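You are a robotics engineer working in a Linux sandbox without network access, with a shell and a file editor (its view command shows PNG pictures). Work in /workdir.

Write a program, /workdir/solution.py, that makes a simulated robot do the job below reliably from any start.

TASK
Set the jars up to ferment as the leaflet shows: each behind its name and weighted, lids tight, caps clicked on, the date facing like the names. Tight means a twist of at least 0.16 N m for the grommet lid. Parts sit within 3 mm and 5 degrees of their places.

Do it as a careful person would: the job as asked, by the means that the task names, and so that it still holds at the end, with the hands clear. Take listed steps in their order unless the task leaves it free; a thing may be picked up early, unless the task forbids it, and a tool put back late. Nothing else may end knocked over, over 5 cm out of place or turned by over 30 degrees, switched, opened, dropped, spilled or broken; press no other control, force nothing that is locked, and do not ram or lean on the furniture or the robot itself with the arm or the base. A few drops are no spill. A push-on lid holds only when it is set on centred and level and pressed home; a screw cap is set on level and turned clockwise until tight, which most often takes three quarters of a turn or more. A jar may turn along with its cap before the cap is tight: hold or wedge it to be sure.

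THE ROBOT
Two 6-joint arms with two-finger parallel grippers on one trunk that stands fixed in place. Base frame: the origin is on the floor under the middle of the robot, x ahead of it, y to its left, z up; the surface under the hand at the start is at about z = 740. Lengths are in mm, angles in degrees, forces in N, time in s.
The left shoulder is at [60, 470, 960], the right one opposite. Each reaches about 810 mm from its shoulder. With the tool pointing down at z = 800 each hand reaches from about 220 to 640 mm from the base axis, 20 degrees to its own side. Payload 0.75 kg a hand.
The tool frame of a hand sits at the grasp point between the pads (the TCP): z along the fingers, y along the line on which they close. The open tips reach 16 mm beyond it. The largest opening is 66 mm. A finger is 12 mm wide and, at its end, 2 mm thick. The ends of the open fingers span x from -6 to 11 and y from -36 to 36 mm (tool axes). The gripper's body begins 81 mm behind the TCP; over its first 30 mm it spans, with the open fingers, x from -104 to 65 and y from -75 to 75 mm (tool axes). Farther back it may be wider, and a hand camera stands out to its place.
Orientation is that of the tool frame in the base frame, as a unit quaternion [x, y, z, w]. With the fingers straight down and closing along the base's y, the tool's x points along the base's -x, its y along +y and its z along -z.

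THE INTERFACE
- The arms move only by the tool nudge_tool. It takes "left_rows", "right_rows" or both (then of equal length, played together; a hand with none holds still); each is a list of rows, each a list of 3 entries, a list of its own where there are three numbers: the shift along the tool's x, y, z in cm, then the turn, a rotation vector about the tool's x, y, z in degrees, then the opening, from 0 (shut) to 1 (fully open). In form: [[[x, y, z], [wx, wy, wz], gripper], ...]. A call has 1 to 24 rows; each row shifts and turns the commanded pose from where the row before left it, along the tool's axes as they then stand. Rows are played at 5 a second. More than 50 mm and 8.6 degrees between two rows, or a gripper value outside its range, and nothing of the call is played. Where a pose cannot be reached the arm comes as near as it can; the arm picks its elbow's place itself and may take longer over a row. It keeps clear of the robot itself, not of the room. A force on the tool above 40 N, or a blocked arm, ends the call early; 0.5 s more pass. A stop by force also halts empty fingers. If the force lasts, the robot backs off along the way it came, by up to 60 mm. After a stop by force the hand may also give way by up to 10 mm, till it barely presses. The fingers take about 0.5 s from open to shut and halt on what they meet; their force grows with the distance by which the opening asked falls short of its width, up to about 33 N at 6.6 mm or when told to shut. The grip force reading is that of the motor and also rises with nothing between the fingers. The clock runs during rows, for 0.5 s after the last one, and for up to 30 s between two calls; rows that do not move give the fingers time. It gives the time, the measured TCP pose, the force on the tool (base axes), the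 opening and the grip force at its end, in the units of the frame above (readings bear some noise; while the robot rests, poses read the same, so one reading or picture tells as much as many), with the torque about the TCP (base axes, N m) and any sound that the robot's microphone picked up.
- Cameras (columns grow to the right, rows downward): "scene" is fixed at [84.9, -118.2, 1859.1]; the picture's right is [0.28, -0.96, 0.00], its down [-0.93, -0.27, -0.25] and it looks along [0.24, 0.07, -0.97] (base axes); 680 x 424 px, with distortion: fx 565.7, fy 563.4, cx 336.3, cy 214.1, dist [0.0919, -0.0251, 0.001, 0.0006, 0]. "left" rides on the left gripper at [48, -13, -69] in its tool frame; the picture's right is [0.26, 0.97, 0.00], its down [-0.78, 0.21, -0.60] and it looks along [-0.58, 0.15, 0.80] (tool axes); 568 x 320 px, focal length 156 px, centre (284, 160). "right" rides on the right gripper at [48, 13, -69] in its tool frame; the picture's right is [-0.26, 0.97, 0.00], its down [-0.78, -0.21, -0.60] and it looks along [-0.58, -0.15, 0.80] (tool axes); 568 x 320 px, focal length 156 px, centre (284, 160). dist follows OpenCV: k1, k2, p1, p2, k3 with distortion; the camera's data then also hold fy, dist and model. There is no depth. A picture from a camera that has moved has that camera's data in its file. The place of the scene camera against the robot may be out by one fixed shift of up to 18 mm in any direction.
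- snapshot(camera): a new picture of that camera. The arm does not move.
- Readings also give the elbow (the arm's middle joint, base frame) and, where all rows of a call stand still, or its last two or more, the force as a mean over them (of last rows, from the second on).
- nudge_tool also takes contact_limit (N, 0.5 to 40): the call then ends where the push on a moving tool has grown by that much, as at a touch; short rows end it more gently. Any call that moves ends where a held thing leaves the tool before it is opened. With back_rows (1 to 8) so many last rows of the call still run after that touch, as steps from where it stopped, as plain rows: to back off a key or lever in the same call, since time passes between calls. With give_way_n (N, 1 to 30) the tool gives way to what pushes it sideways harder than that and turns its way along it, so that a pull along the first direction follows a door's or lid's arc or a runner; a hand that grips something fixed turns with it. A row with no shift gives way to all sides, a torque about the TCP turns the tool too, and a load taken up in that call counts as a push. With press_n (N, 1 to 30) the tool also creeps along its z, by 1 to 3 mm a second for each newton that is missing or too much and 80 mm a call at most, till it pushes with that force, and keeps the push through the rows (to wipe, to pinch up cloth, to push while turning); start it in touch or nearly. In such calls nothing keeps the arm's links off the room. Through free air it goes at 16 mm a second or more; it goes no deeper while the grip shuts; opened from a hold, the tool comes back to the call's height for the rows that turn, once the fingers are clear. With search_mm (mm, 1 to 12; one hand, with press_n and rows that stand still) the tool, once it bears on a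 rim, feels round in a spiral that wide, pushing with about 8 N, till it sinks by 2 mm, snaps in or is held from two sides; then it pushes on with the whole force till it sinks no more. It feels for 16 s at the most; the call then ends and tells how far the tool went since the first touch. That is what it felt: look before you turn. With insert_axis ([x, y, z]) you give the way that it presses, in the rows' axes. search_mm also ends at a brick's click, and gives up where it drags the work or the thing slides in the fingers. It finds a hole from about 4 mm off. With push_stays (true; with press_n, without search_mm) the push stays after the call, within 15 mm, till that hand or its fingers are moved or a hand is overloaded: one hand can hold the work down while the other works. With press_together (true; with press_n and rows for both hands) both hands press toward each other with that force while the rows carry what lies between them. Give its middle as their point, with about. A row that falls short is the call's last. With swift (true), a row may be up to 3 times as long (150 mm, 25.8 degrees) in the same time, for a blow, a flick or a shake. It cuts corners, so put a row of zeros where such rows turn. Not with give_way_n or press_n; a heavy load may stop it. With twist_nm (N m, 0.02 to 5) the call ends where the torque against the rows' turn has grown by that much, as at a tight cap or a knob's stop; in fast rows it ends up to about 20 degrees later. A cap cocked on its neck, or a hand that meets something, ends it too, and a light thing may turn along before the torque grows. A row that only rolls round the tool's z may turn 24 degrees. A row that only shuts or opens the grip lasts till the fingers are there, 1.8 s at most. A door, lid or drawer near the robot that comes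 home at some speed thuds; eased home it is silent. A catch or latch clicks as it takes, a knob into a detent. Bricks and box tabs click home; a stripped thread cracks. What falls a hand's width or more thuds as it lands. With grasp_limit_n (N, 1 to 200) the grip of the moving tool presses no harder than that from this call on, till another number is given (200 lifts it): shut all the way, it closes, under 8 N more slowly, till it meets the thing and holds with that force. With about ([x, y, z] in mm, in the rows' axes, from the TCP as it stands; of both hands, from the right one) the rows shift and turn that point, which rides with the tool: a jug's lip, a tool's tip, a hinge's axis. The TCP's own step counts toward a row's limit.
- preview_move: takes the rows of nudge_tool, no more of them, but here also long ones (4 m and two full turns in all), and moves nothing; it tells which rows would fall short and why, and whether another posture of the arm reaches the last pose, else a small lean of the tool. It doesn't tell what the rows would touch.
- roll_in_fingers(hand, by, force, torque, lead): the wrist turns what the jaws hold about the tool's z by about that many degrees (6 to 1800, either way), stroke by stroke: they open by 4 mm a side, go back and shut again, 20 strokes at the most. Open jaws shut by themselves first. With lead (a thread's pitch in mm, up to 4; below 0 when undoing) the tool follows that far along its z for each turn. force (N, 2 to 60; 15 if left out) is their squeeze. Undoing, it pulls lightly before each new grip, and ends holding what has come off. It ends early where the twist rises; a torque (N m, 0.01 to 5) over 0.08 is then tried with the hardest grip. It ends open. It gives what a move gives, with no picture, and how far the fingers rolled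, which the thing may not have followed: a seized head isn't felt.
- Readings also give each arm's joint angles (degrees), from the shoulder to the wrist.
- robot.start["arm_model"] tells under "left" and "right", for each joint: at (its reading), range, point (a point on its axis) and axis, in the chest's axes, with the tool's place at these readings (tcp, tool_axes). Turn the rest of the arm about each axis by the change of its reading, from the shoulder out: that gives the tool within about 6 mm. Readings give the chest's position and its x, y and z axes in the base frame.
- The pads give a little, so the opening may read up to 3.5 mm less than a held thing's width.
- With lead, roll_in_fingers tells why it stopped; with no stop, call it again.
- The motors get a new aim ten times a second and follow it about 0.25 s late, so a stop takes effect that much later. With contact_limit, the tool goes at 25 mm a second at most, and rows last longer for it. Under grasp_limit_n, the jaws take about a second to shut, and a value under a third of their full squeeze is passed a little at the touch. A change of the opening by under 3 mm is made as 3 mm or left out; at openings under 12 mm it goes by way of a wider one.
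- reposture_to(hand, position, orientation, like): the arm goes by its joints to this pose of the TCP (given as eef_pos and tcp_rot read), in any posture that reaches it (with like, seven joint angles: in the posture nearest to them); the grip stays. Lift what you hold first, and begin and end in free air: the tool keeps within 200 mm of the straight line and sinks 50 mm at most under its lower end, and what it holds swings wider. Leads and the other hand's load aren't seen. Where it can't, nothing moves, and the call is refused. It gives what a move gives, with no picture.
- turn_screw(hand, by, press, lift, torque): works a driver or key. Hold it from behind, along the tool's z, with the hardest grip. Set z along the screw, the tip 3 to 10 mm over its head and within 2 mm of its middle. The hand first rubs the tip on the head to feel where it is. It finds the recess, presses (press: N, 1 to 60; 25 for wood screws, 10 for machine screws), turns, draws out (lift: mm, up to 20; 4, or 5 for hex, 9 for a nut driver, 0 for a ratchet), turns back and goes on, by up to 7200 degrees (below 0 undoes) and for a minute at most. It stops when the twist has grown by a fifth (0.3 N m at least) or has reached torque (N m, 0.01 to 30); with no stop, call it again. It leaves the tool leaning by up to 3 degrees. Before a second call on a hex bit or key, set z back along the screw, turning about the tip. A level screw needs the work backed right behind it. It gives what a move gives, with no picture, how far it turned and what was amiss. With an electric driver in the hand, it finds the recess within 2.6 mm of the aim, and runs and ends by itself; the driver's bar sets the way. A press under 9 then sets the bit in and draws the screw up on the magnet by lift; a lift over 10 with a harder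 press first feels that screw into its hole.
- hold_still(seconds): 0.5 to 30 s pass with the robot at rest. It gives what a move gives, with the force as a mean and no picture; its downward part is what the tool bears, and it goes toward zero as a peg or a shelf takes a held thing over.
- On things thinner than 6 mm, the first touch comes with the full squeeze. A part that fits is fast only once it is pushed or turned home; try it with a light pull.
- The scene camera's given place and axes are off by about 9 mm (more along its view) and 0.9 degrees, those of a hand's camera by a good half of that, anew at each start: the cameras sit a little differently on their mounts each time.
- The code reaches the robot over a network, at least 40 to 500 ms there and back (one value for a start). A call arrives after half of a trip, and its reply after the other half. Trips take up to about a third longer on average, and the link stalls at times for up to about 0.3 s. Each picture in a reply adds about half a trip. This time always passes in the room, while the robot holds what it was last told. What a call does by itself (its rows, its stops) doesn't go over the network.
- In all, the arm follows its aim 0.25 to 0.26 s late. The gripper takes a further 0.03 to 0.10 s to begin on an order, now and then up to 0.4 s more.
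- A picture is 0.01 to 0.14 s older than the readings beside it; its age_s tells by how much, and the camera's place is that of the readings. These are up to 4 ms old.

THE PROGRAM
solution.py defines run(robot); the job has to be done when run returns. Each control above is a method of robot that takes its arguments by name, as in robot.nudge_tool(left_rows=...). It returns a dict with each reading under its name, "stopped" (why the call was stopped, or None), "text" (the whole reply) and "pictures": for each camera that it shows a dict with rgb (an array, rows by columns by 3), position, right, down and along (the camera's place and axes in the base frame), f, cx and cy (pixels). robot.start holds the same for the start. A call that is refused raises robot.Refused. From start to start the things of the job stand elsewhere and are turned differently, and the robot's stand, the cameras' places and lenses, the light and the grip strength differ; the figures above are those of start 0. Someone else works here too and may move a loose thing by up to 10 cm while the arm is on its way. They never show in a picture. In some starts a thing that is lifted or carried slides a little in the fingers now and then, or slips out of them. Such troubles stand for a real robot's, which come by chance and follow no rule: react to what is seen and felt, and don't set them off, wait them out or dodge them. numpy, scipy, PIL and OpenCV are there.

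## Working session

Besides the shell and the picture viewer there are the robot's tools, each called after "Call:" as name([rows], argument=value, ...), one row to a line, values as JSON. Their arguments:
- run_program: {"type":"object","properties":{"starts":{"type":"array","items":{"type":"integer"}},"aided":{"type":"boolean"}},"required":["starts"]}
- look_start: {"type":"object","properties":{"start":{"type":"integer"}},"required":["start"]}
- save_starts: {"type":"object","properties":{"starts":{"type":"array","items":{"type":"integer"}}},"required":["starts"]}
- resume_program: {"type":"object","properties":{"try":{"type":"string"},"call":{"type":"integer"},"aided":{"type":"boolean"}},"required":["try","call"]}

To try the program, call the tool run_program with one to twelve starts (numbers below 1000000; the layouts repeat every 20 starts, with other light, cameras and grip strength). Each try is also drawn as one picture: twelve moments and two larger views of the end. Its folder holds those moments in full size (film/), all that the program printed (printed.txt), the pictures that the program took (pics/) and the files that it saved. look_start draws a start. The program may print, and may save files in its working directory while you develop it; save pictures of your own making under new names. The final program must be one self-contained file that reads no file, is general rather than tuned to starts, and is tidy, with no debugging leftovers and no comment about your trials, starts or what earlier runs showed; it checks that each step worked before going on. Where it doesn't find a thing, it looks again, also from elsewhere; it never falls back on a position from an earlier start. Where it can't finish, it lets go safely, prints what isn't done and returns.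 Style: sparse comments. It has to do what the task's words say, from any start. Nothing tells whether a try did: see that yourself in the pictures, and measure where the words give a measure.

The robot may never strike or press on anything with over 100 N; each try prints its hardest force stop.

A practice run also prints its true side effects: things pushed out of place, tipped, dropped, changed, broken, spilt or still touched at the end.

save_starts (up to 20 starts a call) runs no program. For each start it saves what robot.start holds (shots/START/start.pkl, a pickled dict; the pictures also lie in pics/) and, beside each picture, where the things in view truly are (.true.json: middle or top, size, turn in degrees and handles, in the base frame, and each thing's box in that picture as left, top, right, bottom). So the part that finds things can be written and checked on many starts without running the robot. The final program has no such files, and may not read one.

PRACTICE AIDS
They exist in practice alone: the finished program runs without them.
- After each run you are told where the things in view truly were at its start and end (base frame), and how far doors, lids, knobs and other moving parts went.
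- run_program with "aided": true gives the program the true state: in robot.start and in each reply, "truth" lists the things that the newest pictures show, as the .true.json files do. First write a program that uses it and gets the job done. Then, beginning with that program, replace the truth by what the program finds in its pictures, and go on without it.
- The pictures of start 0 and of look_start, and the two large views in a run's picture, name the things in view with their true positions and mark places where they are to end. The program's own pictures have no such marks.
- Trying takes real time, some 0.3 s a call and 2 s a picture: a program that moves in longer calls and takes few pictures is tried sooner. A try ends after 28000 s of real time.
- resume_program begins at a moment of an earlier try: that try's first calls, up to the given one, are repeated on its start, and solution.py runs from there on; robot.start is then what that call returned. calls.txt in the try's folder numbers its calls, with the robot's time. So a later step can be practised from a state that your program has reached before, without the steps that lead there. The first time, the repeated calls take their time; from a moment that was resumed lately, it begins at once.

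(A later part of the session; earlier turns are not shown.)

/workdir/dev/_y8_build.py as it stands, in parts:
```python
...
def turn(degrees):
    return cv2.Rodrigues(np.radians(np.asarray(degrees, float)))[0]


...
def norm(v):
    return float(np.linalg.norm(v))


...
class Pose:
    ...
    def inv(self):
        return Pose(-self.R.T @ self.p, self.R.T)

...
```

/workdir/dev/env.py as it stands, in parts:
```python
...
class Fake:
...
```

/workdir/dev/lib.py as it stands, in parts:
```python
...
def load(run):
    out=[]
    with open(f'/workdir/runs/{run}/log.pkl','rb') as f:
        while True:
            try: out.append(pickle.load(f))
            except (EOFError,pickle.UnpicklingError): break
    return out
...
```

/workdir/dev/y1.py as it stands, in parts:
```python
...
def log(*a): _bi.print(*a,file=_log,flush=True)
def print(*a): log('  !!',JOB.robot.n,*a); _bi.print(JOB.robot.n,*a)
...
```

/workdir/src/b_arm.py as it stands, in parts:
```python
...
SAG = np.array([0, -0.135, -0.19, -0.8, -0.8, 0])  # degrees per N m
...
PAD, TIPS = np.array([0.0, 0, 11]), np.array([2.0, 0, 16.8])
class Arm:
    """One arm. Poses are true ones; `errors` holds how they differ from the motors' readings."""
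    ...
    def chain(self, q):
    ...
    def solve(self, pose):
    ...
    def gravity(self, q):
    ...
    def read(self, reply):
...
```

View /workdir/view/t.png

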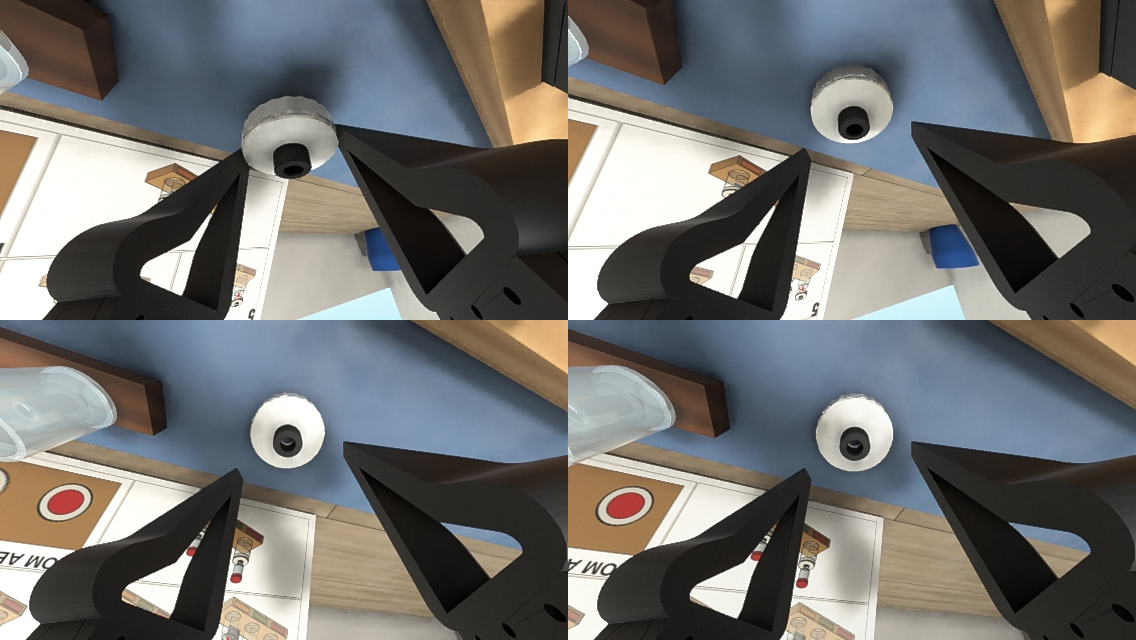

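```bash
cd /workdir; cat > dev/n11.py <<'E'
exec(open('/workdir/dev/env.py').read())
run=sys.argv[1]; h=sys.argv[2]; a,b,step=map(int,sys.argv[3:6])
L=load(run); start=L[0][2]; arm=Arm(Fake(start),h); cmd=arm.chain(arm.q)[0]; n=0
for name,kw,r in L[1:]:
    if name in('note','refused'): continue
    n+=1
    if name=='nudge_tool' and h+'_rows' in kw:
        for s,w,g in kw[h+'_rows']: cmd=cmd@Pose(np.array(s)*10,turn(w))
        arm.read(r)
        if r['stopped']: cmd=arm.chain(arm.q)[0]; print(n,'STOP')
        if a<=n<=b and (n-a)%step==0:
            qc=arm.solve(cmd); e=qc-arm.q-SAG*arm.gravity(arm.q)
            print(n,'q',arm.q.round(1),'cmd-q-sag',e.round(1),'cart',(arm.chain(qc-SAG*arm.gravity(arm.q))[0].p-arm.chain(arm.q)[0].p).round(1),'read',np.round(np.delete(r[h+'_joint angles'],2)-arm.q,1)[1:3],[l for l in r['text'].split('\n') if 'reach' in l or 'short' in l])
E
python dev/n11.py 051_start204 right 466 499 2; python dev/n11.py 051_start204 right 20 466 14; grep -h -o "trim.*" runs/051_start*/log.txt | tr -d '[]' | awk '{print $4}' | sort -n | awk '{a[NR]=$1} END {print a[1],a[int(NR*.1)],a[int(NR*.5)],a[int(NR*.9)],a[NR]}'
```

```text
468 q [33.5 58.5 41.9  0.8 78.3  2.3] cmd-q-sag [ 0.3 -0.8  5.  -0.4 -2.   0.3] cart [-12.6  -5.9 -16.9] read [ 0.2 -0.4] []
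472 q [33.9 58.4 43.   0.9 76.8  2.2] cmd-q-sag [ 0.2 -1.2  5.2 -0.4 -2.3  0.4] cart [-11.7  -6.6 -14.8] read [ 0.1 -0.1] []
474 q [33.7 57.7 43.7  0.8 76.1  2.3] cmd-q-sag [ 0.3 -0.7  4.5 -0.3 -1.6  0.4] cart [-12.6  -5.9 -16.3] read [ 0.2 -0.3] []
476 q [33.7 59.7 44.6  0.9 73.9  2.2] cmd-q-sag [ 0.1 -0.8  4.4 -0.6 -2.1  0.1] cart [ -9.4  -7.8 -14.6] read [ 0.2 -0.3] []
478 q [33.7 60.  43.3  0.9 74.9  2.2] cmd-q-sag [ 0.1 -2.7  4.7 -0.5 -2.1  0.1] cart [-5.2 -4.7  3.6] read [ 0.1 -0.3] []
480 q [33.7 60.  44.3  1.1 72.9  2.2] cmd-q-sag [ 0.1 -0.7  4.8 -0.7 -1.8  0.2] cart [-12.  -10.  -17.8] read [ 0.1 -0.1] []
482 q [33.7 60.  43.6  0.8 73.9  2.3] cmd-q-sag [ 0.  -1.   5.2 -0.5 -2.1  0.1] cart [-11.7  -9.4 -16.6] read [ 0.1 -0.1] []
484 q [33.7 60.  42.9  0.8 75.5  2.3] cmd-q-sag [ 0.  -2.5  5.  -0.5 -2.4  0.1] cart [-6.2 -5.8 -0.2] read [0.1 0. ] []
486 q [33.7 60.6 44.3  0.8 73.8  2.3] cmd-q-sag [ 0.  -1.   4.8 -0.5 -2.3  0.1] cart [ -9.8  -8.3 -14.4] read [ 0.1 -0.2] []
488 q [33.7 60.  44.1  0.8 73.4  2.3] cmd-q-sag [ 0.  -1.1  4.8 -0.4 -1.7  0.1] cart [-11.1  -8.8 -13.6] read [ 0.1 -0.2] []
490 q [33.7 60.2 42.7  0.8 75.5  2.3] cmd-q-sag [-0.  -2.8  5.2 -0.5 -2.4  0.1] cart [-5.8 -6.1  1.5] read [ 0.1 -0.1] []
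492 q [33.7 60.3 44.2  0.8 73.2  2.3] cmd-q-sag [-0.  -0.8  5.  -0.5 -1.8  0.1] cart [-12.1 -10.3 -17.3] read [ 0.2 -0.3] []
494 q [33.7 60.4 43.7  1.1 73.9  2.2] cmd-q-sag [-0.  -1.3  5.1 -0.7 -2.   0.2] cart [-10.1  -9.7 -12.4] read [ 0. -0.] []
496 q [33.7 60.3 42.4  0.9 75.6  2.2] cmd-q-sag [ 0.  -3.   5.6 -0.6 -2.8  0.2] cart [-5.7 -5.8  1.8] read [ 0.1 -0.2] []
498 q [33.7 60.5 44.2  1.  73.7  2.2] cmd-q-sag [-0.  -1.2  5.  -0.6 -2.5  0.2] cart [ -8.9  -8.6 -13.4] read [ 0.2 -0.2] []
62 q [ 22.7  22.1 101.2   1.1  55.7  24.7] cmd-q-sag [ 0.3  1.4  0.8 -0.5  0.1  0.7] cart [ -7.9  -2.6 -13.7] read [ 0.1 -0.2] []
76 q [43.5 42.9 64.4  2.2 72.7 45.4] cmd-q-sag [-0.1  1.2  1.5 -0.3 -0.5 -0.3] cart [ -4.9  -6.9 -18.1] read [ 0.1 -0.1] []
90 q [43.3 42.1 64.4  2.1 73.7 45.4] cmd-q-sag [ 0.3  1.6  0.9 -0.1 -0.3  0.2] cart [ -6.1  -3.2 -18.8] read [ 0.1 -0.2] []
104 q [ -4.8 -19.8 121.2   1.7  78.4  -3. ] cmd-q-sag [ 0.2 -0.1  0.6 -1.1  0.3  0.4] cart [-4.1 -2.6 -2.6] read [ 0.1 -0.1] []
160 q [65.9 53.9 49.   0.7 56.5  2. ] cmd-q-sag [ 0.1  0.5  2.7  0.2 -0.9  0.1] cart [ -6.3  -8.7 -21.4] read [0. 0.] []
174 q [ 43.5  19.8 108.7  -0.3  31.3   3.1] cmd-q-sag [ 0.3  0.4  1.6 -1.3  0.   1.3] cart [ -8.4  -8.  -11.9] read [-0.  -0.1] []
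286 q [63.3 40.7 76.8 -8.2 54.7 54.7] cmd-q-sag [ 0.7  0.9  1.9 -0.  -0.2  0.4] cart [-11.4  -8.7 -18. ] read [ 0.1 -0.1] []
300 q [43.7 21.1 94.8 -0.1 55.5  3.1] cmd-q-sag [-0.1  0.8  1.4 -0.1  0.1 -0.3] cart [ -6.4  -7.5 -14.1] read [ 0.1 -0.1] []
370 q [33.2 57.6 45.2  0.9 75.8  2.5] cmd-q-sag [ 0.4  0.5  2.6 -0.4 -0.5  0. ] cart [-11.3  -4.6 -17.7] read [ 0.2 -0.4] []
384 q [  43.1   26.3   85.9    1.3   67.  -158.1] cmd-q-sag [ 0.3  0.5  1.6 -0.6 -0.3  0.3] cart [ -7.   -5.7 -12.2] read [-0.   0.1] []
398 q [ 43.2  27.7  86.7   1.2  64.6 161.8] cmd-q-sag [ 0.1  0.1  1.3 -0.5  0.4  0.3] cart [-6.2 -6.4 -7.2] read [ 0.1 -0.1] []
412 q [  43.4   27.4   87.     0.7   64.6 -157.7] cmd-q-sag [ 0.3  0.3  2.3 -0.3 -0.4  0.4] cart [ -9.9  -7.6 -13.3] read [ 0.  -0.1] []
426 q [ 43.8  28.3  86.7   0.6  64.9 106.7] cmd-q-sag [ 0.   0.8  2.3 -0.3 -0.9 -0.1] cart [ -7.8  -8.2 -16.9] read [-0. -0.] []
440 q [42.7 55.9 50.3 -6.4 53.3 22.5] cmd-q-sag [ 0.4 -0.2  3.8 -0.5 -1.1  0.5] cart [-12.7  -7.4 -20.1] read [ 0.1 -0.1] []
454 q [42.6 52.8 43.3 -5.6 64.  20.9] cmd-q-sag [ 0.2 -2.8  4.7 -0.5 -1.9  0.1] cart [-6.4 -4.6  4.1] read [ 0.2 -0.2] []
-0.9 0.2 0.6 1.8 3.
```

```bash
cd /workdir; cat > dev/n12.py <<'E'
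exec(open('/workdir/dev/env.py').read())
import pickle
D=[]
for f in sorted(glob.glob('/workdir/runs/0*_start*/log.pkl')):
    run=f.split('/')[-2]
    if run[:3] not in ('051','038','040'): continue
    L=load(run); start=L[0][2]
    for h in('left','right'):
        arm=Arm(Fake(start),h); cmd=arm.chain(arm.q)[0]; n=0; S=[]
        for name,kw,r in L[1:]:
            if name in('note','refused'): continue
            n+=1
            if name=='nudge_tool' and h+'_rows' in kw:
                rows=kw[h+'_rows']
                for s,w,g in rows: cmd=cmd@Pose(np.array(s)*10,turn(w))
                arm.read(r)
                if r['stopped']: cmd=arm.chain(arm.q)[0]; S.append(None)
                elif len(rows)==5 and norm(rows[1][0])<1e-6 and norm(rows[2][0])>.05: S.append((n,cmd,arm.q.copy()))
        D.append((run,h,{k:start[k] for k in start if k!='pictures'},S))
pickle.dump([(a,b,c,[s and (s[0],s[1].p,s[1].R,s[2]) for s in S]) for a,b,c,S in D],open('/workdir/dev/_settles.pkl','wb'))
E
python dev/n12.py; cat > dev/n13.py <<'E'
exec(open('/workdir/dev/env.py').read())
import pickle
D=pickle.load(open('/workdir/dev/_settles.pkl','rb'))
T0=np.array([0,0.7,0.6,-0.4,0.2,0]); DR=np.array([.25,.5,.5,.12,-.2,.4])
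for band,part,lim in((9,0,3),(9,0,9),(1.5,1,3),(1,1,3),(.5,1,3),(0,1,3),(0,.3,3),(0,.15,3)):
    E=[];J=[]
    for run,h,start,S in D:
        arm=Arm(Fake(start),h); fix=Pose(np.zeros(3)); trim=T0.copy(); last=0;k=0
        for s in S:
            if s is None: fix=Pose(np.zeros(3)); continue
            n,p,R,q=s; c=arm.solve(fix@Pose(p,R)); pred=c-SAG*arm.gravity(q)-DR-trim
            k=k+1 if n-last<4 else 0
            if k==0 and last: E.append(norm(arm.chain(pred)[0]@PAD-arm.chain(q)[0]@PAD)); J.append(abs(pred-q).max())
            last=n; trim=np.clip(trim+np.clip(max(.85/(1+.7*k),.3)*(pred-q),-2,2),-lim,lim)
            d=part*(trim-np.clip(trim,T0-band,T0+band)); trim=trim-d; fix=arm.chain(c-d)[0]@Pose(p,R).inv()
    print(band,part,lim,len(E),'mm',np.percentile(E,[50,90,99,100]).round(1),'deg',np.percentile(J,[50,90,99,100]).round(1))
E
python dev/n13.py
```

```text
9 0 3 926 mm [ 3.2  7.1 14.1 16.7] deg [0.7 1.4 2.7 3.9]
9 0 9 926 mm [ 3.2  7.  13.8 18. ] deg [0.7 1.4 2.7 3.9]
1.5 1 3 926 mm [ 3.2  6.8 11.3 16.5] deg [0.7 1.4 2.7 3.5]
1 1 3 926 mm [ 3.1  6.6  9.9 16.5] deg [0.6 1.3 2.4 3.5]
0.5 1 3 926 mm [ 3.1  6.4  8.7 16.4] deg [0.6 1.3 2.2 3.4]
0 1 3 926 mm [ 3.2  6.9 10.7 16.5] deg [0.7 1.3 2.2 3.8]
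0 0.3 3 926 mm [ 3.2  6.9 10.  16.3] deg [0.7 1.3 2.1 3.2]
0 0.15 3 926 mm [ 3.3  7.2  9.5 16.4] deg [0.7 1.4 2.1 3.3]
```

```bash
cd /workdir && cat src/b_arm.py && cat dev/build.sh && ls dev | head -200 && ls -d */ 
```

```text
UPPER_ARM, FOREARM, HAND = np.array([60.0, 0, 300]), 300.0, 199.7
ELBOW = 2
LOWEST = np.array([-172, -100, 22, -172, 8, -172])
HIGHEST = np.array([172, 67, 174, 172, 122, 172])
SAG = np.array([0, -0.135, -0.19, -0.8, -0.8, 0])  # degrees per N m
GIVE = np.array([1.0, 0.25, 0.3, 4, 1.5, 5.5])  # degrees per N m
FRICTION = np.array([0.25, 0.5, 0.5, 0.12, 0.2, 0.4])  # degrees
RUN_UP = np.array([0.35, 0.9, 0.7, 0.3, -0.8, 0.5])  # degrees, enough to set every joint sliding
MOUNTS = {"left": Pose(np.array([47.8, -12.5, -69.3]), turn([-31.15, -24.0, 72.4])),
          "right": Pose(np.array([47.9, 12.5, -70.0]), turn([-25.7, -33.37, 100.8]))}
OFFSET, BASE, MOUNT_TURN, MOUNT_SHIFT, LENS, FLEX = (slice(*s) for s in
                                                     ((0, 6), (6, 9), (9, 12), (12, 15), (15, 18), (18, 20)))
SPREAD = np.repeat([3, 8, 0.6, 6, 0.5, 0.04], [6, 3, 3, 3, 3, 2])
WIDEST = 66.0
PAD, TIPS = np.array([0.0, 0, 11]), np.array([2.0, 0, 16.8])


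class Arm:
    """One arm. Poses are true ones; `errors` holds how they differ from the motors' readings."""

    def __init__(self, robot, name):
        self.robot, self.name = robot, name
        self.side = 1 if name == "left" else -1
        model = robot.start["arm_model"][name]
        self.shoulder = np.add(robot.start["chest position"], model["point"][1])
        self.limits = np.delete(model["range"], 2, axis=0).T
        self.errors = np.zeros(len(SPREAD))
        self.grip = WIDEST
        self.trim, self.drag = np.array([0, 0.7, 0.6, -0.4, 0.2, 0]), np.zeros(6)
        self.push = np.zeros(3)
        self.sightings, self.snapped = [], False
        self.read(robot.start)
        self.aim, self.command = self.q.copy(), self.q.copy()

    def chain(self, q):
        s = self.side
        upper = turn(-s * q[0] * Z) @ turn(q[1] * Y)
        fore = upper @ turn((q[2] - 90) * Y)
        rolled = fore @ turn(-s * q[3] * X)
        hand = rolled @ turn(q[4] * Y) @ turn(-s * q[5] * X) @ turn(90 * Y)
        elbow = self.shoulder + upper @ UPPER_ARM
        wrist = elbow + FOREARM * fore[:, 0]
        axes = np.array([-s * Z, upper[:, 1], upper[:, 1], -s * fore[:, 0], rolled[:, 1], -s * hand[:, 2]])
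        points = np.array([self.shoulder, self.shoulder, elbow, wrist, wrist, wrist])
        return Pose(wrist + HAND * hand[:, 2], hand), axes, points

    def solve(self, pose):
        w = pose.p - HAND * pose.R[:, 2] - self.shoulder
        a, b, d = norm(UPPER_ARM), FOREARM, norm(w)
        crank = np.degrees(np.arctan2(UPPER_ARM[0], UPPER_ARM[2]))
        at_shoulder, at_elbow = np.degrees(np.arccos(np.clip(
            [(a * a + d * d - b * b) / (2 * a * d), (a * a + b * b - d * d) / (2 * a * b)], -1, 1)))
        lift = np.degrees(np.arctan2(np.hypot(w[0], w[1]), w[2])) - at_shoulder - crank
        bend = 180 - at_elbow + crank
        m = (turn(heading(w) * Z) @ turn((lift + bend - 90) * Y)).T @ pose.R @ turn(-90 * Y)
        wrist = np.degrees([np.arctan2(m[1, 0], -m[2, 0]), np.arccos(np.clip(m[0, 0], -1, 1)),
                            np.arctan2(m[0, 1], m[0, 2])])
        return np.array([-self.side * heading(w), lift, bend, -self.side * wrist[0], wrist[1], -self.side * wrist[2]])

    def gravity(self, q):
        tool, axes, points = self.chain(q)
        shoulder, elbow, wrist = points[1:4]
        torque = np.zeros(6)
        for joints, mass, centre in ((2, 0.8, (shoulder + elbow) / 2), (3, 0.75, (elbow + wrist) / 2),
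                                     (5, 0.9, wrist + 0.45 * (tool.p - wrist))):
            arm = centre - points[:joints]
            torque[:joints] += 9.81e-3 * mass * (arm[:, 0] * axes[:joints, 1] - arm[:, 1] * axes[:joints, 0])
        return torque

    def offsets(self, q, errors):
        off = errors[OFFSET].copy()
        off[1:3] += errors[FLEX] * (self.gravity(q)[1:3] - [8, 3.7])
        return off

    def tool_at(self, q, errors=None):
        errors = self.errors if errors is None else errors
        return self.chain(q + self.offsets(q, errors))[0].shifted(errors[BASE])

    def joints_at(self, pose):
        q = self.solve(pose.shifted(-self.errors[BASE]))
        return q - self.offsets(q, self.errors)

    def joints_for(self, pose, spare=0.0):
        """Joint values for the pose, drawn in towards the shoulder till the elbow is bent well enough."""
        q, least = self.joints_at(pose), LOWEST[ELBOW] + spare
        while q[ELBOW] < least:
            pose = pose.shifted((0.3 + 0.15 * (least - q[ELBOW])) * unit(at_height(self.shoulder - pose.p, 0)))
            q = self.joints_at(pose)
        return q

    def within_reach(self, pose, spare=0.0):
        return self.tool_at(self.joints_for(pose, spare))

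    def mount(self, errors=None):
        errors = self.errors if errors is None else errors
        nominal = MOUNTS[self.name]
        return Pose(nominal.p + errors[MOUNT_SHIFT], turn(errors[MOUNT_TURN]) @ nominal.R)

    def reaches(self, pose, spare=0.0):
        q = self.joints_at(pose)
        return bool(np.all(q > LOWEST + spare) and np.all(q < HIGHEST - spare))

    @property
    def tool(self):
        return self.tool_at(self.q)

    def read(self, reply):
        def get(key):
            return reply[f"{self.name}_{key}"]
        self.q = self.solve(Pose(np.array(get("eef_pos")), Rotation.from_quat(get("tcp_rot")).as_matrix()))
        self.opening = get("opening")
        self.force = np.array(reply.get(f"{self.name}_mean force", get("contact_force")))
        self.torque = np.array(get("wrist_torque"))
        self.snapped |= "snap" in reply.get("text", "")
        return reply

    def play(self, commands):
        """Plays joint commands as rows of nudge_tool."""
        if np.any((commands < self.limits[0]) | (commands > self.limits[1])):
            self.relax()
            raise Trouble(f"the {self.name} arm cannot get there")
        path = [self.command]
        for command in commands:
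            step = self.chain(path[-1])[0].inv() @ self.chain(command)[0]
            parts = int(max(norm(step.p) / 42, norm(turn_of(step.R)) / 7.8)) + 1
            path += list(np.linspace(path[-1], command, parts + 1)[1:])
        for first in range(1, len(path), 24):
            part = path[first - 1:first + 24]
            poses = [self.chain(command)[0] for command in part]
            steps = [a.inv() @ b for a, b in zip(poses, poses[1:])]
            rows = [[(step.p / 10).tolist(), turn_of(step.R).tolist(), self.grip / WIDEST] for step in steps]
            try:
                reply = self.read(self.robot.nudge_tool(**{self.name + "_rows": rows}))
            except self.robot.Refused as refusal:
                raise Trouble(str(refusal)) from refusal
            self.command = part[-1]
            if reply["stopped"] or "out of reach" in reply["text"]:
                self.push = np.zeros(3)
                self.relax()
                self.command = self.q.copy() if reply["stopped"] else self.command_for(self.q)
                raise Trouble(reply["stopped"] or f"the {self.name} arm cannot get there")

    def command_for(self, q):
        tool, axes, points = self.chain(q)
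        torque = np.sum(axes * np.cross(tool @ PAD - points, self.push), axis=1) / 1000
        return q + SAG * self.gravity(q) + GIVE * torque + self.drag + self.trim

    def commands_for(self, path):
        """Commands that make the joints follow a path in spite of their sag and friction."""
        commands = []
        for q in path:
            self.drag = np.clip(self.drag + 5 * (q - self.aim), -FRICTION, FRICTION)
            self.aim = q
            commands.append(self.command_for(q))
        return commands

    def follow(self, path, rest=0):
        self.play(self.commands_for(path + path[-1:] * rest))

    def relax(self):
        """From the next command on, aims at where the arm is."""
        self.aim, self.drag = self.q.copy(), np.zeros(6)

    def line(self, start, goal, speed):
        rows = int(max(norm(goal.p - start.p) * 5 / speed, norm(turn_of(goal.R @ start.R.T)) / 6.5)) + 1
        return [self.joints_for(start.towards(goal, k / rows)) for k in range(1, rows + 1)]

    def sweep(self, start, end):
        """Joint values from `start` to `end`, eased at both ends."""
        shift = self.chain(start)[0].inv() @ self.chain(end)[0]
        rows = int(max(norm(shift.p) / 28, norm(turn_of(shift.R)) / 5.5, max(abs(end - start)) / 7)) + 1
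        parts = np.arange(1, rows + 1) / rows
        return [start + (part - np.sin(2 * np.pi * part) / 12) * (end - start) for part in parts]

    @property
    def goal(self):
        return self.tool_at(self.aim)

    def move(self, *goals, speed=190, rest=0):
        path, start = [], self.goal
        for goal in goals:
            path += self.line(start, goal, speed)
            start = goal
        self.follow(path, rest)

    def press(self, force, rest=1):
        """Brings the push of the fingers to `force`, where they are aimed."""
        commands = []
        for self.push in np.linspace(self.push, force, int(norm(force - self.push) / 2.5) + 2)[1:]:
            commands.append(self.command_for(self.aim))
        self.play(commands + commands[-1:] * rest)

    def fingers(self, opening):
        self.grip = opening
        self.play([self.command] * 3)

    def learn(self, gain, most):
        """Trims the commands by a part of what the joints fall short."""
        self.trim = np.clip(self.trim + np.clip(gain * (self.aim - self.q), -most, most), -3, 3)

    def settle(self, goal, within, point=PAD, tries=4):
        """Comes down on `goal` again and again, till `point` of the tool is near its place, above all sideways."""
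        q, sideways = self.joints_for(goal), unit(np.cross(Z, goal.p - self.shoulder))
        for k in range(tries):
            self.follow([q - RUN_UP * part for part in (1, 1, 0.65, 0.3, 0)])
            miss = self.tool @ point - self.goal @ point
            self.learn(max(0.85 / (1 + 0.7 * k), 0.3), 2)
            if abs(miss @ sideways) < within and norm(miss) < within + 2:
                break
        self.drag[[0, 3, 5]] = 0

    def look(self):
        picture = self.robot.snapshot(camera=self.name)["pictures"][self.name]
        axes = Rotation.from_matrix(np.array([picture[k] for k in ("right", "down", "along")]).T).as_matrix()
        camera = Pose(np.array(picture["position"], float), axes)
        self.sightings.append((self.chain(self.q)[0].inv() @ camera).p)
        given = Pose(np.median(self.sightings, axis=0), MOUNTS[self.name].R)
        return View(self, picture, self.solve(camera @ given.inv()), self.opening)


#!/bin/sh
# build.sh [dev files]: concatenates the sources into solution.py
cd /workdir && python - src/[a-y]*_*.py "$@" <<'PY'
import sys,ast
text="\n\n\n".join(open(f).read().strip("\n") for f in sys.argv[1:])+"\n"
ast.parse(text); open('solution.py','w').write(text)
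PY
_cal.py
_last.py
_settles.pkl
_state.py
_sv_034_start1035.pkl
_y8_build.py
a1.py
a10.py
a11.py
a12.py
a2.py
a3.py
a4.py
a5.py
a6.py
a7.py
a8.py
a9.py
air.pkl
build.sh
c1.py
c2.py
c3.py
c4.py
crop.py
e1.py
e2.py
e3.py
e4.py
ed.py
env.py
f1.py
f2.py
g1.py
g2.py
h1.py
h10.py
h2.py
h3.py
h4.py
h5.py
h6.py
h7.py
h8.py
h9.py
held.pkl
k1.py
k2.py
k3.py
k4.py
k5.py
k6.py
k7.py
k8.py
k9.py
lib.py
m1.py
m2.py
m3.py
m5.py
m6.py
m7.py
m8.py
m8b.py
mont.py
n1.py
n10.py
n11.py
n12.py
n13.py
n2.py
n3.py
n4.py
n5.py
n6.py
n7.py
n8.py
n9.py
p1.py
p2.py
p3.py
p4.py
peek.py
plan1.py
plan2.py
r1.py
rec.py
replay.py
rings.py
s1.py
s2.py
s3.py
s4.py
s5.py
state.py
sv
tile.py
v1.py
variants.py
w1.py
w2.py
w3.py
w4.py
w5.py
w6.py
w7.py
w8.py
w8b.py
w9.py
x1.py
x1a.py
x1b.py
x1c.py
x1d.py
x2.py
x3.py
y1.py
y10.py
y11.py
y12.py
y2.py
y3.py
y4.py
y5.py
y6.py
y7.py
y8.py
y9.py
backup/
dev/
pics/
runs/
shots/
src/
start0/
view/
```

```bash
cd /workdir && wc -l src/*.py
```

```text
   78 src/a_head.py
  220 src/b_arm.py
  290 src/c_view.py
  171 src/d_things.py
  124 src/da_find.py
  134 src/e_plan.py
  142 src/f_load.py
  212 src/g_scene.py
  321 src/h_job.py
   11 src/z_run.py
 1703 total
```

```bash
cd /workdir && cat src/a_head.py src/e_plan.py src/f_load.py
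```

```text
"""Sets up the fermenting set in the leaflet's order: slate, jars, weights, lids, airlocks, caps."""
from contextlib import suppress
from dataclasses import dataclass, field, replace
from itertools import chain, combinations, cycle, product

import cv2
import numpy as np
from scipy.optimize import least_squares, minimize
from scipy.spatial.transform import Rotation

X, Y, Z = np.eye(3)


class Trouble(Exception):
    """A step did not work."""


def turn(degrees):
    return cv2.Rodrigues(np.radians(np.asarray(degrees, float)))[0]


def turn_of(matrix):
    return Rotation.from_matrix(matrix).as_rotvec(degrees=True)


def norm(v):
    return float(np.linalg.norm(v))


def unit(v):
    return v / (np.linalg.norm(v, axis=-1, keepdims=True) + 1e-12)


def heading(v):
    return float(np.degrees(np.arctan2(v[1], v[0])))


def at_height(p, z):
    return np.array([p[0], p[1], z], float)


def grid(xs, ys, zs):
    return np.stack(np.meshgrid(xs, ys, zs, indexing="ij"), axis=-1).reshape(-1, 3)


@dataclass
class Pose:
    p: np.ndarray
    R: np.ndarray = field(default_factory=lambda: np.eye(3))

    def __matmul__(self, other):
        if isinstance(other, Pose):
            return Pose(self.p + self.R @ other.p, self.R @ other.R)
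        return self.p + np.asarray(other, float) @ self.R.T

    def inv(self):
        return Pose(-self.R.T @ self.p, self.R.T)

    def shifted(self, by):
        return Pose(self.p + by, self.R)

    def towards(self, other, part):
        return Pose(self.p + part * (other.p - self.p), turn(part * turn_of(other.R @ self.R.T)) @ self.R)

    @property
    def yaw(self):
        return heading(np.cross(self.R[:, 1], Z))

    @property
    def tilt(self):
        return float(np.degrees(np.arccos(np.clip(abs(self.R[2, 2]), 0, 1))))


def pointing(yaw, lean=0.0):
    """Tool axes: fingers down, the camera looking towards `yaw`, the fingers leaning that way."""
    return turn(yaw * Z) @ turn((180 - lean) * Y)


def clearance(points, blocks):
    return min(block.distance(points).min() for block in blocks)


def hand_points(opening):
    sections = np.array([[[-1.5, 0, 16.8], [5.3, 0, 16.8], [5.3, 2.2, 16.8], [-1.5, 2.2, 16.8]],
                         [[-18, 4.6, -30], [18, 4.6, -30], [18, 23, -30], [-18, 23, -30]],
                         [[-25, 7, -55], [33, 7, -55], [33, 39, -55], [-25, 39, -55]]])
    finger = np.vstack([np.linspace(a, b, 6).reshape(-1, 3) for a, b in zip(sections, sections[1:])]) + opening / 2 * Y
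    body = grid([-38, 0, 38], np.linspace(-75, 75, 7), [-81])
    bracket = grid([-104, -82, -60], [-28, 0, 28], [-81])
    camera = grid([28, 48, 68], [-36, -12, 12, 36], [-62])
    return np.vstack([finger, finger * [1, -1, 1], body, bracket, camera])


def thing_points(kind):
    if kind is SLATE:
        return grid([0], [-25, 0, 25], [0, 35])
    return np.vstack([np.zeros(3)] + [circle(kind.radius, z * Z, 12).points for z in (0, kind.height / 2)])


def grip_pose(kind, place, yaw, lean):
    axes = pointing(yaw, lean)
    return Pose(place + (kind.pads + 0.08 * lean) * Z - axes @ PAD, axes)


def stance(arm, kind, place, lean, blocks):
    """The cost and yaw of the best way for the hand to hold a thing at a place, if there is one."""
    outward = heading(place.p - arm.shoulder)
    yaws = [place.yaw] if kind is SLATE else outward + np.arange(-90, 91, 15)
    found, hand = [], hand_points(kind.gap)
    for yaw in sorted(yaws, key=lambda yaw: abs(yaw - outward)):
        tool = grip_pose(kind, place.p, yaw, lean)
        above = tool.shifted(kind.headroom * Z)
        if arm.reaches(tool, 2) and arm.reaches(above, 2):
            room, stretch = clearance(tool @ hand, blocks), max(50 - arm.joints_at(above)[ELBOW], 0)
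            if room > 1.5:
                cramp = 2 * max(12 - room, 0) + 4 * max(5 - room, 0)
                found.append((abs(yaw - outward) / 12 + cramp + 0.4 * stretch, yaw))
            if room > 12:
                break
    return min(found, default=None)


@dataclass
class Leg:
    """One arm takes a thing to a place."""
    cost: float
    arm: Arm
    lean: float
    take_yaw: float
    put_yaw: float
    place: Pose
    last: bool = False


def least_lean(arm, kind, places):
    """How far the hand has to lean outward to get there at all."""
    leans = np.radians(np.arange(0, 61, 5))
    away = np.linalg.norm((places - arm.shoulder - arm.errors[BASE])[..., :2], axis=-1, keepdims=True)
    up = places[..., 2:] + kind.pads + kind.headroom - arm.shoulder[2] + (HAND + PAD[2]) * np.cos(leans)
    return 5 * np.sum(np.hypot(away - (HAND + PAD[2]) * np.sin(leans), up) > 603, axis=-1)


def plan_leg(arm, kind, start, place, most, blocks, take_blocks):
    least = max(least_lean(arm, kind, start.p), least_lean(arm, kind, place.p))
    legs = []
    for lean in np.arange(least, min(most, least + 25) + 1, 5):
        put = stance(arm, kind, place, lean, blocks)
        take = put and stance(arm, kind, start, lean, take_blocks)
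        if take:
            legs.append(Leg(0.6 * lean + take[0] + put[0], arm, lean, take[1], put[1], place))
            if take[0] + put[0] < 3:
                break
    return min(legs, key=lambda leg: leg.cost, default=None)


def relays(arms, thing, seat, blocks, seat_blocks, spots):
    """Costs and first legs of routes by way of a free spot, where the thing is taken anew."""
    kind = thing.kind
    room = np.min([block.distance(spots + Z) for block in blocks], axis=0) - kind.radius
    way = np.linalg.norm(spots - thing.pose.p, axis=1)
    for first, second in product(arms, arms):
        leans = [np.maximum(least_lean(arm, kind, spots), least_lean(arm, kind, end.p))
                 for arm, end in ((first, thing.pose), (second, seat))]
        guess = leans[0] + 2 * leans[1] + np.maximum(22 - room, 0) + 0.02 * way
        tried, found = [], 0
        for k in np.argsort(guess):
            if found == 6 or len(tried) == 40:
                break
            if leans[0][k] > 35 or leans[1][k] > kind.lean or any(norm(spots[k] - spot.p) < 17 for spot in tried):
                continue
            tried.append(Pose(spots[k]))
            two = plan_leg(second, kind, tried[-1], seat, kind.lean, seat_blocks, blocks)
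            one = two and plan_leg(first, kind, thing.pose, tried[-1], 35, blocks, blocks)
            if one:
                found += 1
                yield 18 + 0.5 * one.cost + two.cost + 0.2 * guess[k], one


def plan_route(arms, thing, seat, blocks, seat_blocks, spots):
    """The next leg on a thing's way to its seat."""
    direct = [plan_leg(arm, thing.kind, thing.pose, seat, thing.kind.lean, seat_blocks, blocks) for arm in arms]
    routes = [(leg.cost + 12 * (leg.lean > 20), replace(leg, last=True)) for leg in direct if leg]
    if thing.kind.stands_alone and not any(cost < 18 for cost, _ in routes):
        routes += relays(arms, thing, seat, blocks, seat_blocks, spots)
    if not routes:
        raise Trouble(f"no arm can bring the {thing} to its place")
    return min(routes, key=lambda route: route[0])[1]


def plan_path(arm, goal, points, blocks, floor):
    """Joint values that take `points` of the tool up, and on over the blocks to `goal`; far ways over `floor`."""
    def raised(pose, z):
        return arm.within_reach(Pose(at_height(pose.p, max(z, pose.p[2])), pose.R))

    def room(path, floor=0):
        swept = np.array([arm.tool_at(q) @ points for q in path])
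        return min(clearance(swept, blocks), swept[..., 2].min() - floor)

    start, best = arm.goal, None
    ends = min(room([arm.aim]), room([arm.joints_for(goal)]), 8)
    for z in np.arange(min(start.p[2], goal.p[2]), 1090, 15):
        up, over = raised(start, z), raised(goal, z)
        across = arm.sweep(arm.joints_for(up), arm.joints_for(over))
        rise, rest = arm.line(start, up, 120), across + arm.line(over, goal, 120)
        score = min(room(across, floor if norm((goal.p - start.p)[:2]) > 70 else 0) - 14, room(rise + rest) - ends + 1)
        if best is None or score > best[0]:
            best = score, rise, rest
        if score >= 0:
            break
    if best[0] < -8:
        raise Trouble("there is no free way for the hand")
    return best[1:]


SLIDES = grid(np.arange(-7, 7.1, 0.5), [0], np.arange(-5, 11.1, 1))
TIPPINGS = np.array([0, -4, 4, -8, 8, -13, 13, -18, 18])
HOLD_SPREAD = [1, 0.7, 0.7, 0.7, 1, 0.8]
TIP_COST, SHIFT_COST = 0.004, 0.006
AIMS = grid(np.arange(-5, 5.1, 0.25), np.arange(-5, 5.1, 0.25), [0]).reshape(41, 41, 3)  # outward and sideways


@dataclass
class Load:
    """A thing between the fingers."""
    arm: Arm
    thing: Thing
    hold: Pose  # in the tool's frame
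    seated: bool = False
    hanging: float = 0.0  # the fingers' opening once it hangs by its top
    misses: list = field(default_factory=list)  # where it came down without going in
    stray: np.ndarray = field(default_factory=lambda: 0.6 * X)  # how far from its aim it tends to come down

    @property
    def pose(self):
        return self.arm.tool @ self.hold

    @property
    def held(self):
        return abs(self.arm.opening - (self.hanging or self.thing.kind.width)) < 4

    def note_slide(self):
        """A thing that has slid down may still hang by its narrower top."""
        kind = self.thing.kind
        if not self.hanging and 8 < self.arm.opening <= kind.width - 4:
            self.hold, self.hanging = self.hold.shifted((kind.height - 4 - kind.pads) * Z), self.arm.opening

    def tool_for(self, pose):
        return pose @ self.hold.inv()

    def move(self, *poses, **options):
        self.arm.move(*map(self.tool_for, poses), **options)

    def settle(self, pose, within, tries):
        self.arm.settle(self.tool_for(pose), within, self.hold.p, tries)

    def bear(self, force, aside=np.zeros(3)):
        """Presses the thing down with that force; 0 just carries it."""
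        self.arm.press((self.thing.kind.weight * (force <= 0) - force) * Z + aside)

    def sight(self, view):
        """Measures how the thing sits in the fingers, where it may have slid. False if it isn't made out."""
        kind, guesses = self.thing.kind, []
        for tip in TIPPINGS[abs(TIPPINGS) <= kind.tips]:
            pose = view.tool @ Pose(PAD, turn(tip * Y)) @ self.hold.shifted(-PAD)
            outline = outline_of(kind, pose.inv() @ view.camera.p, not self.seated)
            shifts = SLIDES @ view.tool.R.T
            scores = agreement(view, outline.moved(pose), shifts, view.hidden)
            shift = shifts[np.argmax(scores - SHIFT_COST * np.linalg.norm(shifts, axis=1))]
            pose, met = fit(view, outline, pose.shifted(shift), HOLD_SPREAD, view.hidden, kind.pads * Z)
            score = agreement(view, outline.moved(pose), np.zeros(3), view.hidden)
            guesses.append((score - TIP_COST * abs(tip) - SHIFT_COST * norm(shift), met, view.tool.inv() @ pose))
        _, met, hold = max(guesses, key=lambda guess: guess[0])
        if met > 0.4:
            self.hold = hold
        return met > 0.4

    def hides(self, view):
        return view.cover(view.hidden.copy(), view.tool @ self.hold @ bulk(self.thing.kind))

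    def within_reach(self, seat):
        """The seat's pose, tilted towards the arm if the thing has tipped too far in the fingers to get there level."""
        kind, axis = self.thing.kind, unit(np.cross(seat.p - self.arm.shoulder, Z))
        for tilt in range(4 if kind.stands_alone else 16):
            pose = Pose(seat.p, turn(tilt * axis) @ seat.R)
            if self.arm.joints_at(self.tool_for(pose.shifted(kind.headroom * Z)))[ELBOW] > LOWEST[ELBOW] + 3:
                return pose
        raise Trouble(f"the {self.thing} has tipped in the fingers")

    def best_aim(self):
        """Where, from the seat as it is seen, the way in most likely lies."""
        odds = (4 + np.sum(((AIMS - 0.3 * X) / [1.2, 1.1, 1]) ** 2, axis=2)) ** -3.0
        for miss in self.misses:
            odds *= 1 - 0.6 * np.exp(-np.sum((AIMS - miss) ** 2, axis=2))
        return AIMS.reshape(-1, 3)[np.argmax(blur(odds, 2.5))]

    def peck(self, rim):
        """Comes down lightly on the rim of a seat. True if the thing went in."""
        self.move(rim.shifted(6 * Z), speed=40)
        self.move(rim.shifted(-2 * Z), speed=18)
        for force in (1.5, 3, 4.5):
            self.bear(force)
            if self.pose.p[2] < rim.p[2] - 3.3:
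                return norm((self.pose.p - rim.p)[:2]) < 5
            if self.arm.force[2] > 4.5:
                break
        high = self.pose.p[2] - rim.p[2]  # it rests on the rim, which tells how far it sticks out
        self.hold = self.hold.shifted((np.clip(high, -1.8, 0.8) - high) * self.arm.tool.R[2])
        self.arm.push = self.thing.kind.weight * Z
        return False

    def rub(self, rim):
        """Turns the thing to and fro on the rim, so that it walks over the way in. True if it went in."""
        self.arm.push = -1.5 * Z
        for angle in (-35, 0, -35, 0):
            self.move(rim @ Pose(-2 * Z, turn(angle * Z)), rest=1)
            if self.pose.p[2] < rim.p[2] - 3.3:
                return norm((self.pose.p - rim.p)[:2]) < 6
        self.arm.push = self.thing.kind.weight * Z
        return False

    def lower(self, seat):
        """Goes down till the thing stands. True if that is at the seat."""
        self.arm.push = np.zeros(3)
        start, end = self.arm.goal @ self.hold, seat.shifted(-Z)
        stages = int((start.p[2] - end.p[2]) / 9) + 1
        for stage in range(1, stages + 1):
            self.move(start.towards(end, stage / stages), speed=30)
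            if stage < stages and self.arm.force[2] > 9:
                return False
        if self.arm.force[2] > 20:
            self.arm.relax()
        for force in (2, 4, 7, 10):
            self.bear(force)
            down = self.pose.p[2] < seat.p[2] + min(self.thing.kind.depth / 2, 6)
            if down and (force > 4 or self.arm.force[2] > 3):
                return True
        return False

    def steer(self, seat, force):
        """Presses down, and makes up for the hand's drift to the side."""
        drift = at_height(self.pose.p - seat.p, 0)
        self.arm.aim = self.arm.joints_for(self.arm.goal.shifted(-0.6 * drift))
        self.bear(force)

    def click(self, seat, most):
        """Presses harder and harder till a snap is heard or the fingers slide, and eases off without lifting."""
        force = 3
        while force < most and not self.arm.snapped and self.pose.p[2] > seat.p[2] - 3.5:
            force += 3
            self.steer(seat, force)
        slid = max(seat.p[2] - 2 - self.pose.p[2], 0)
        self.arm.aim = self.arm.joints_for(self.arm.goal.shifted(-slid * Z))
        for force in (*np.arange(force - slid - 6, 1, -6), 1):
            self.steer(seat, force)
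```

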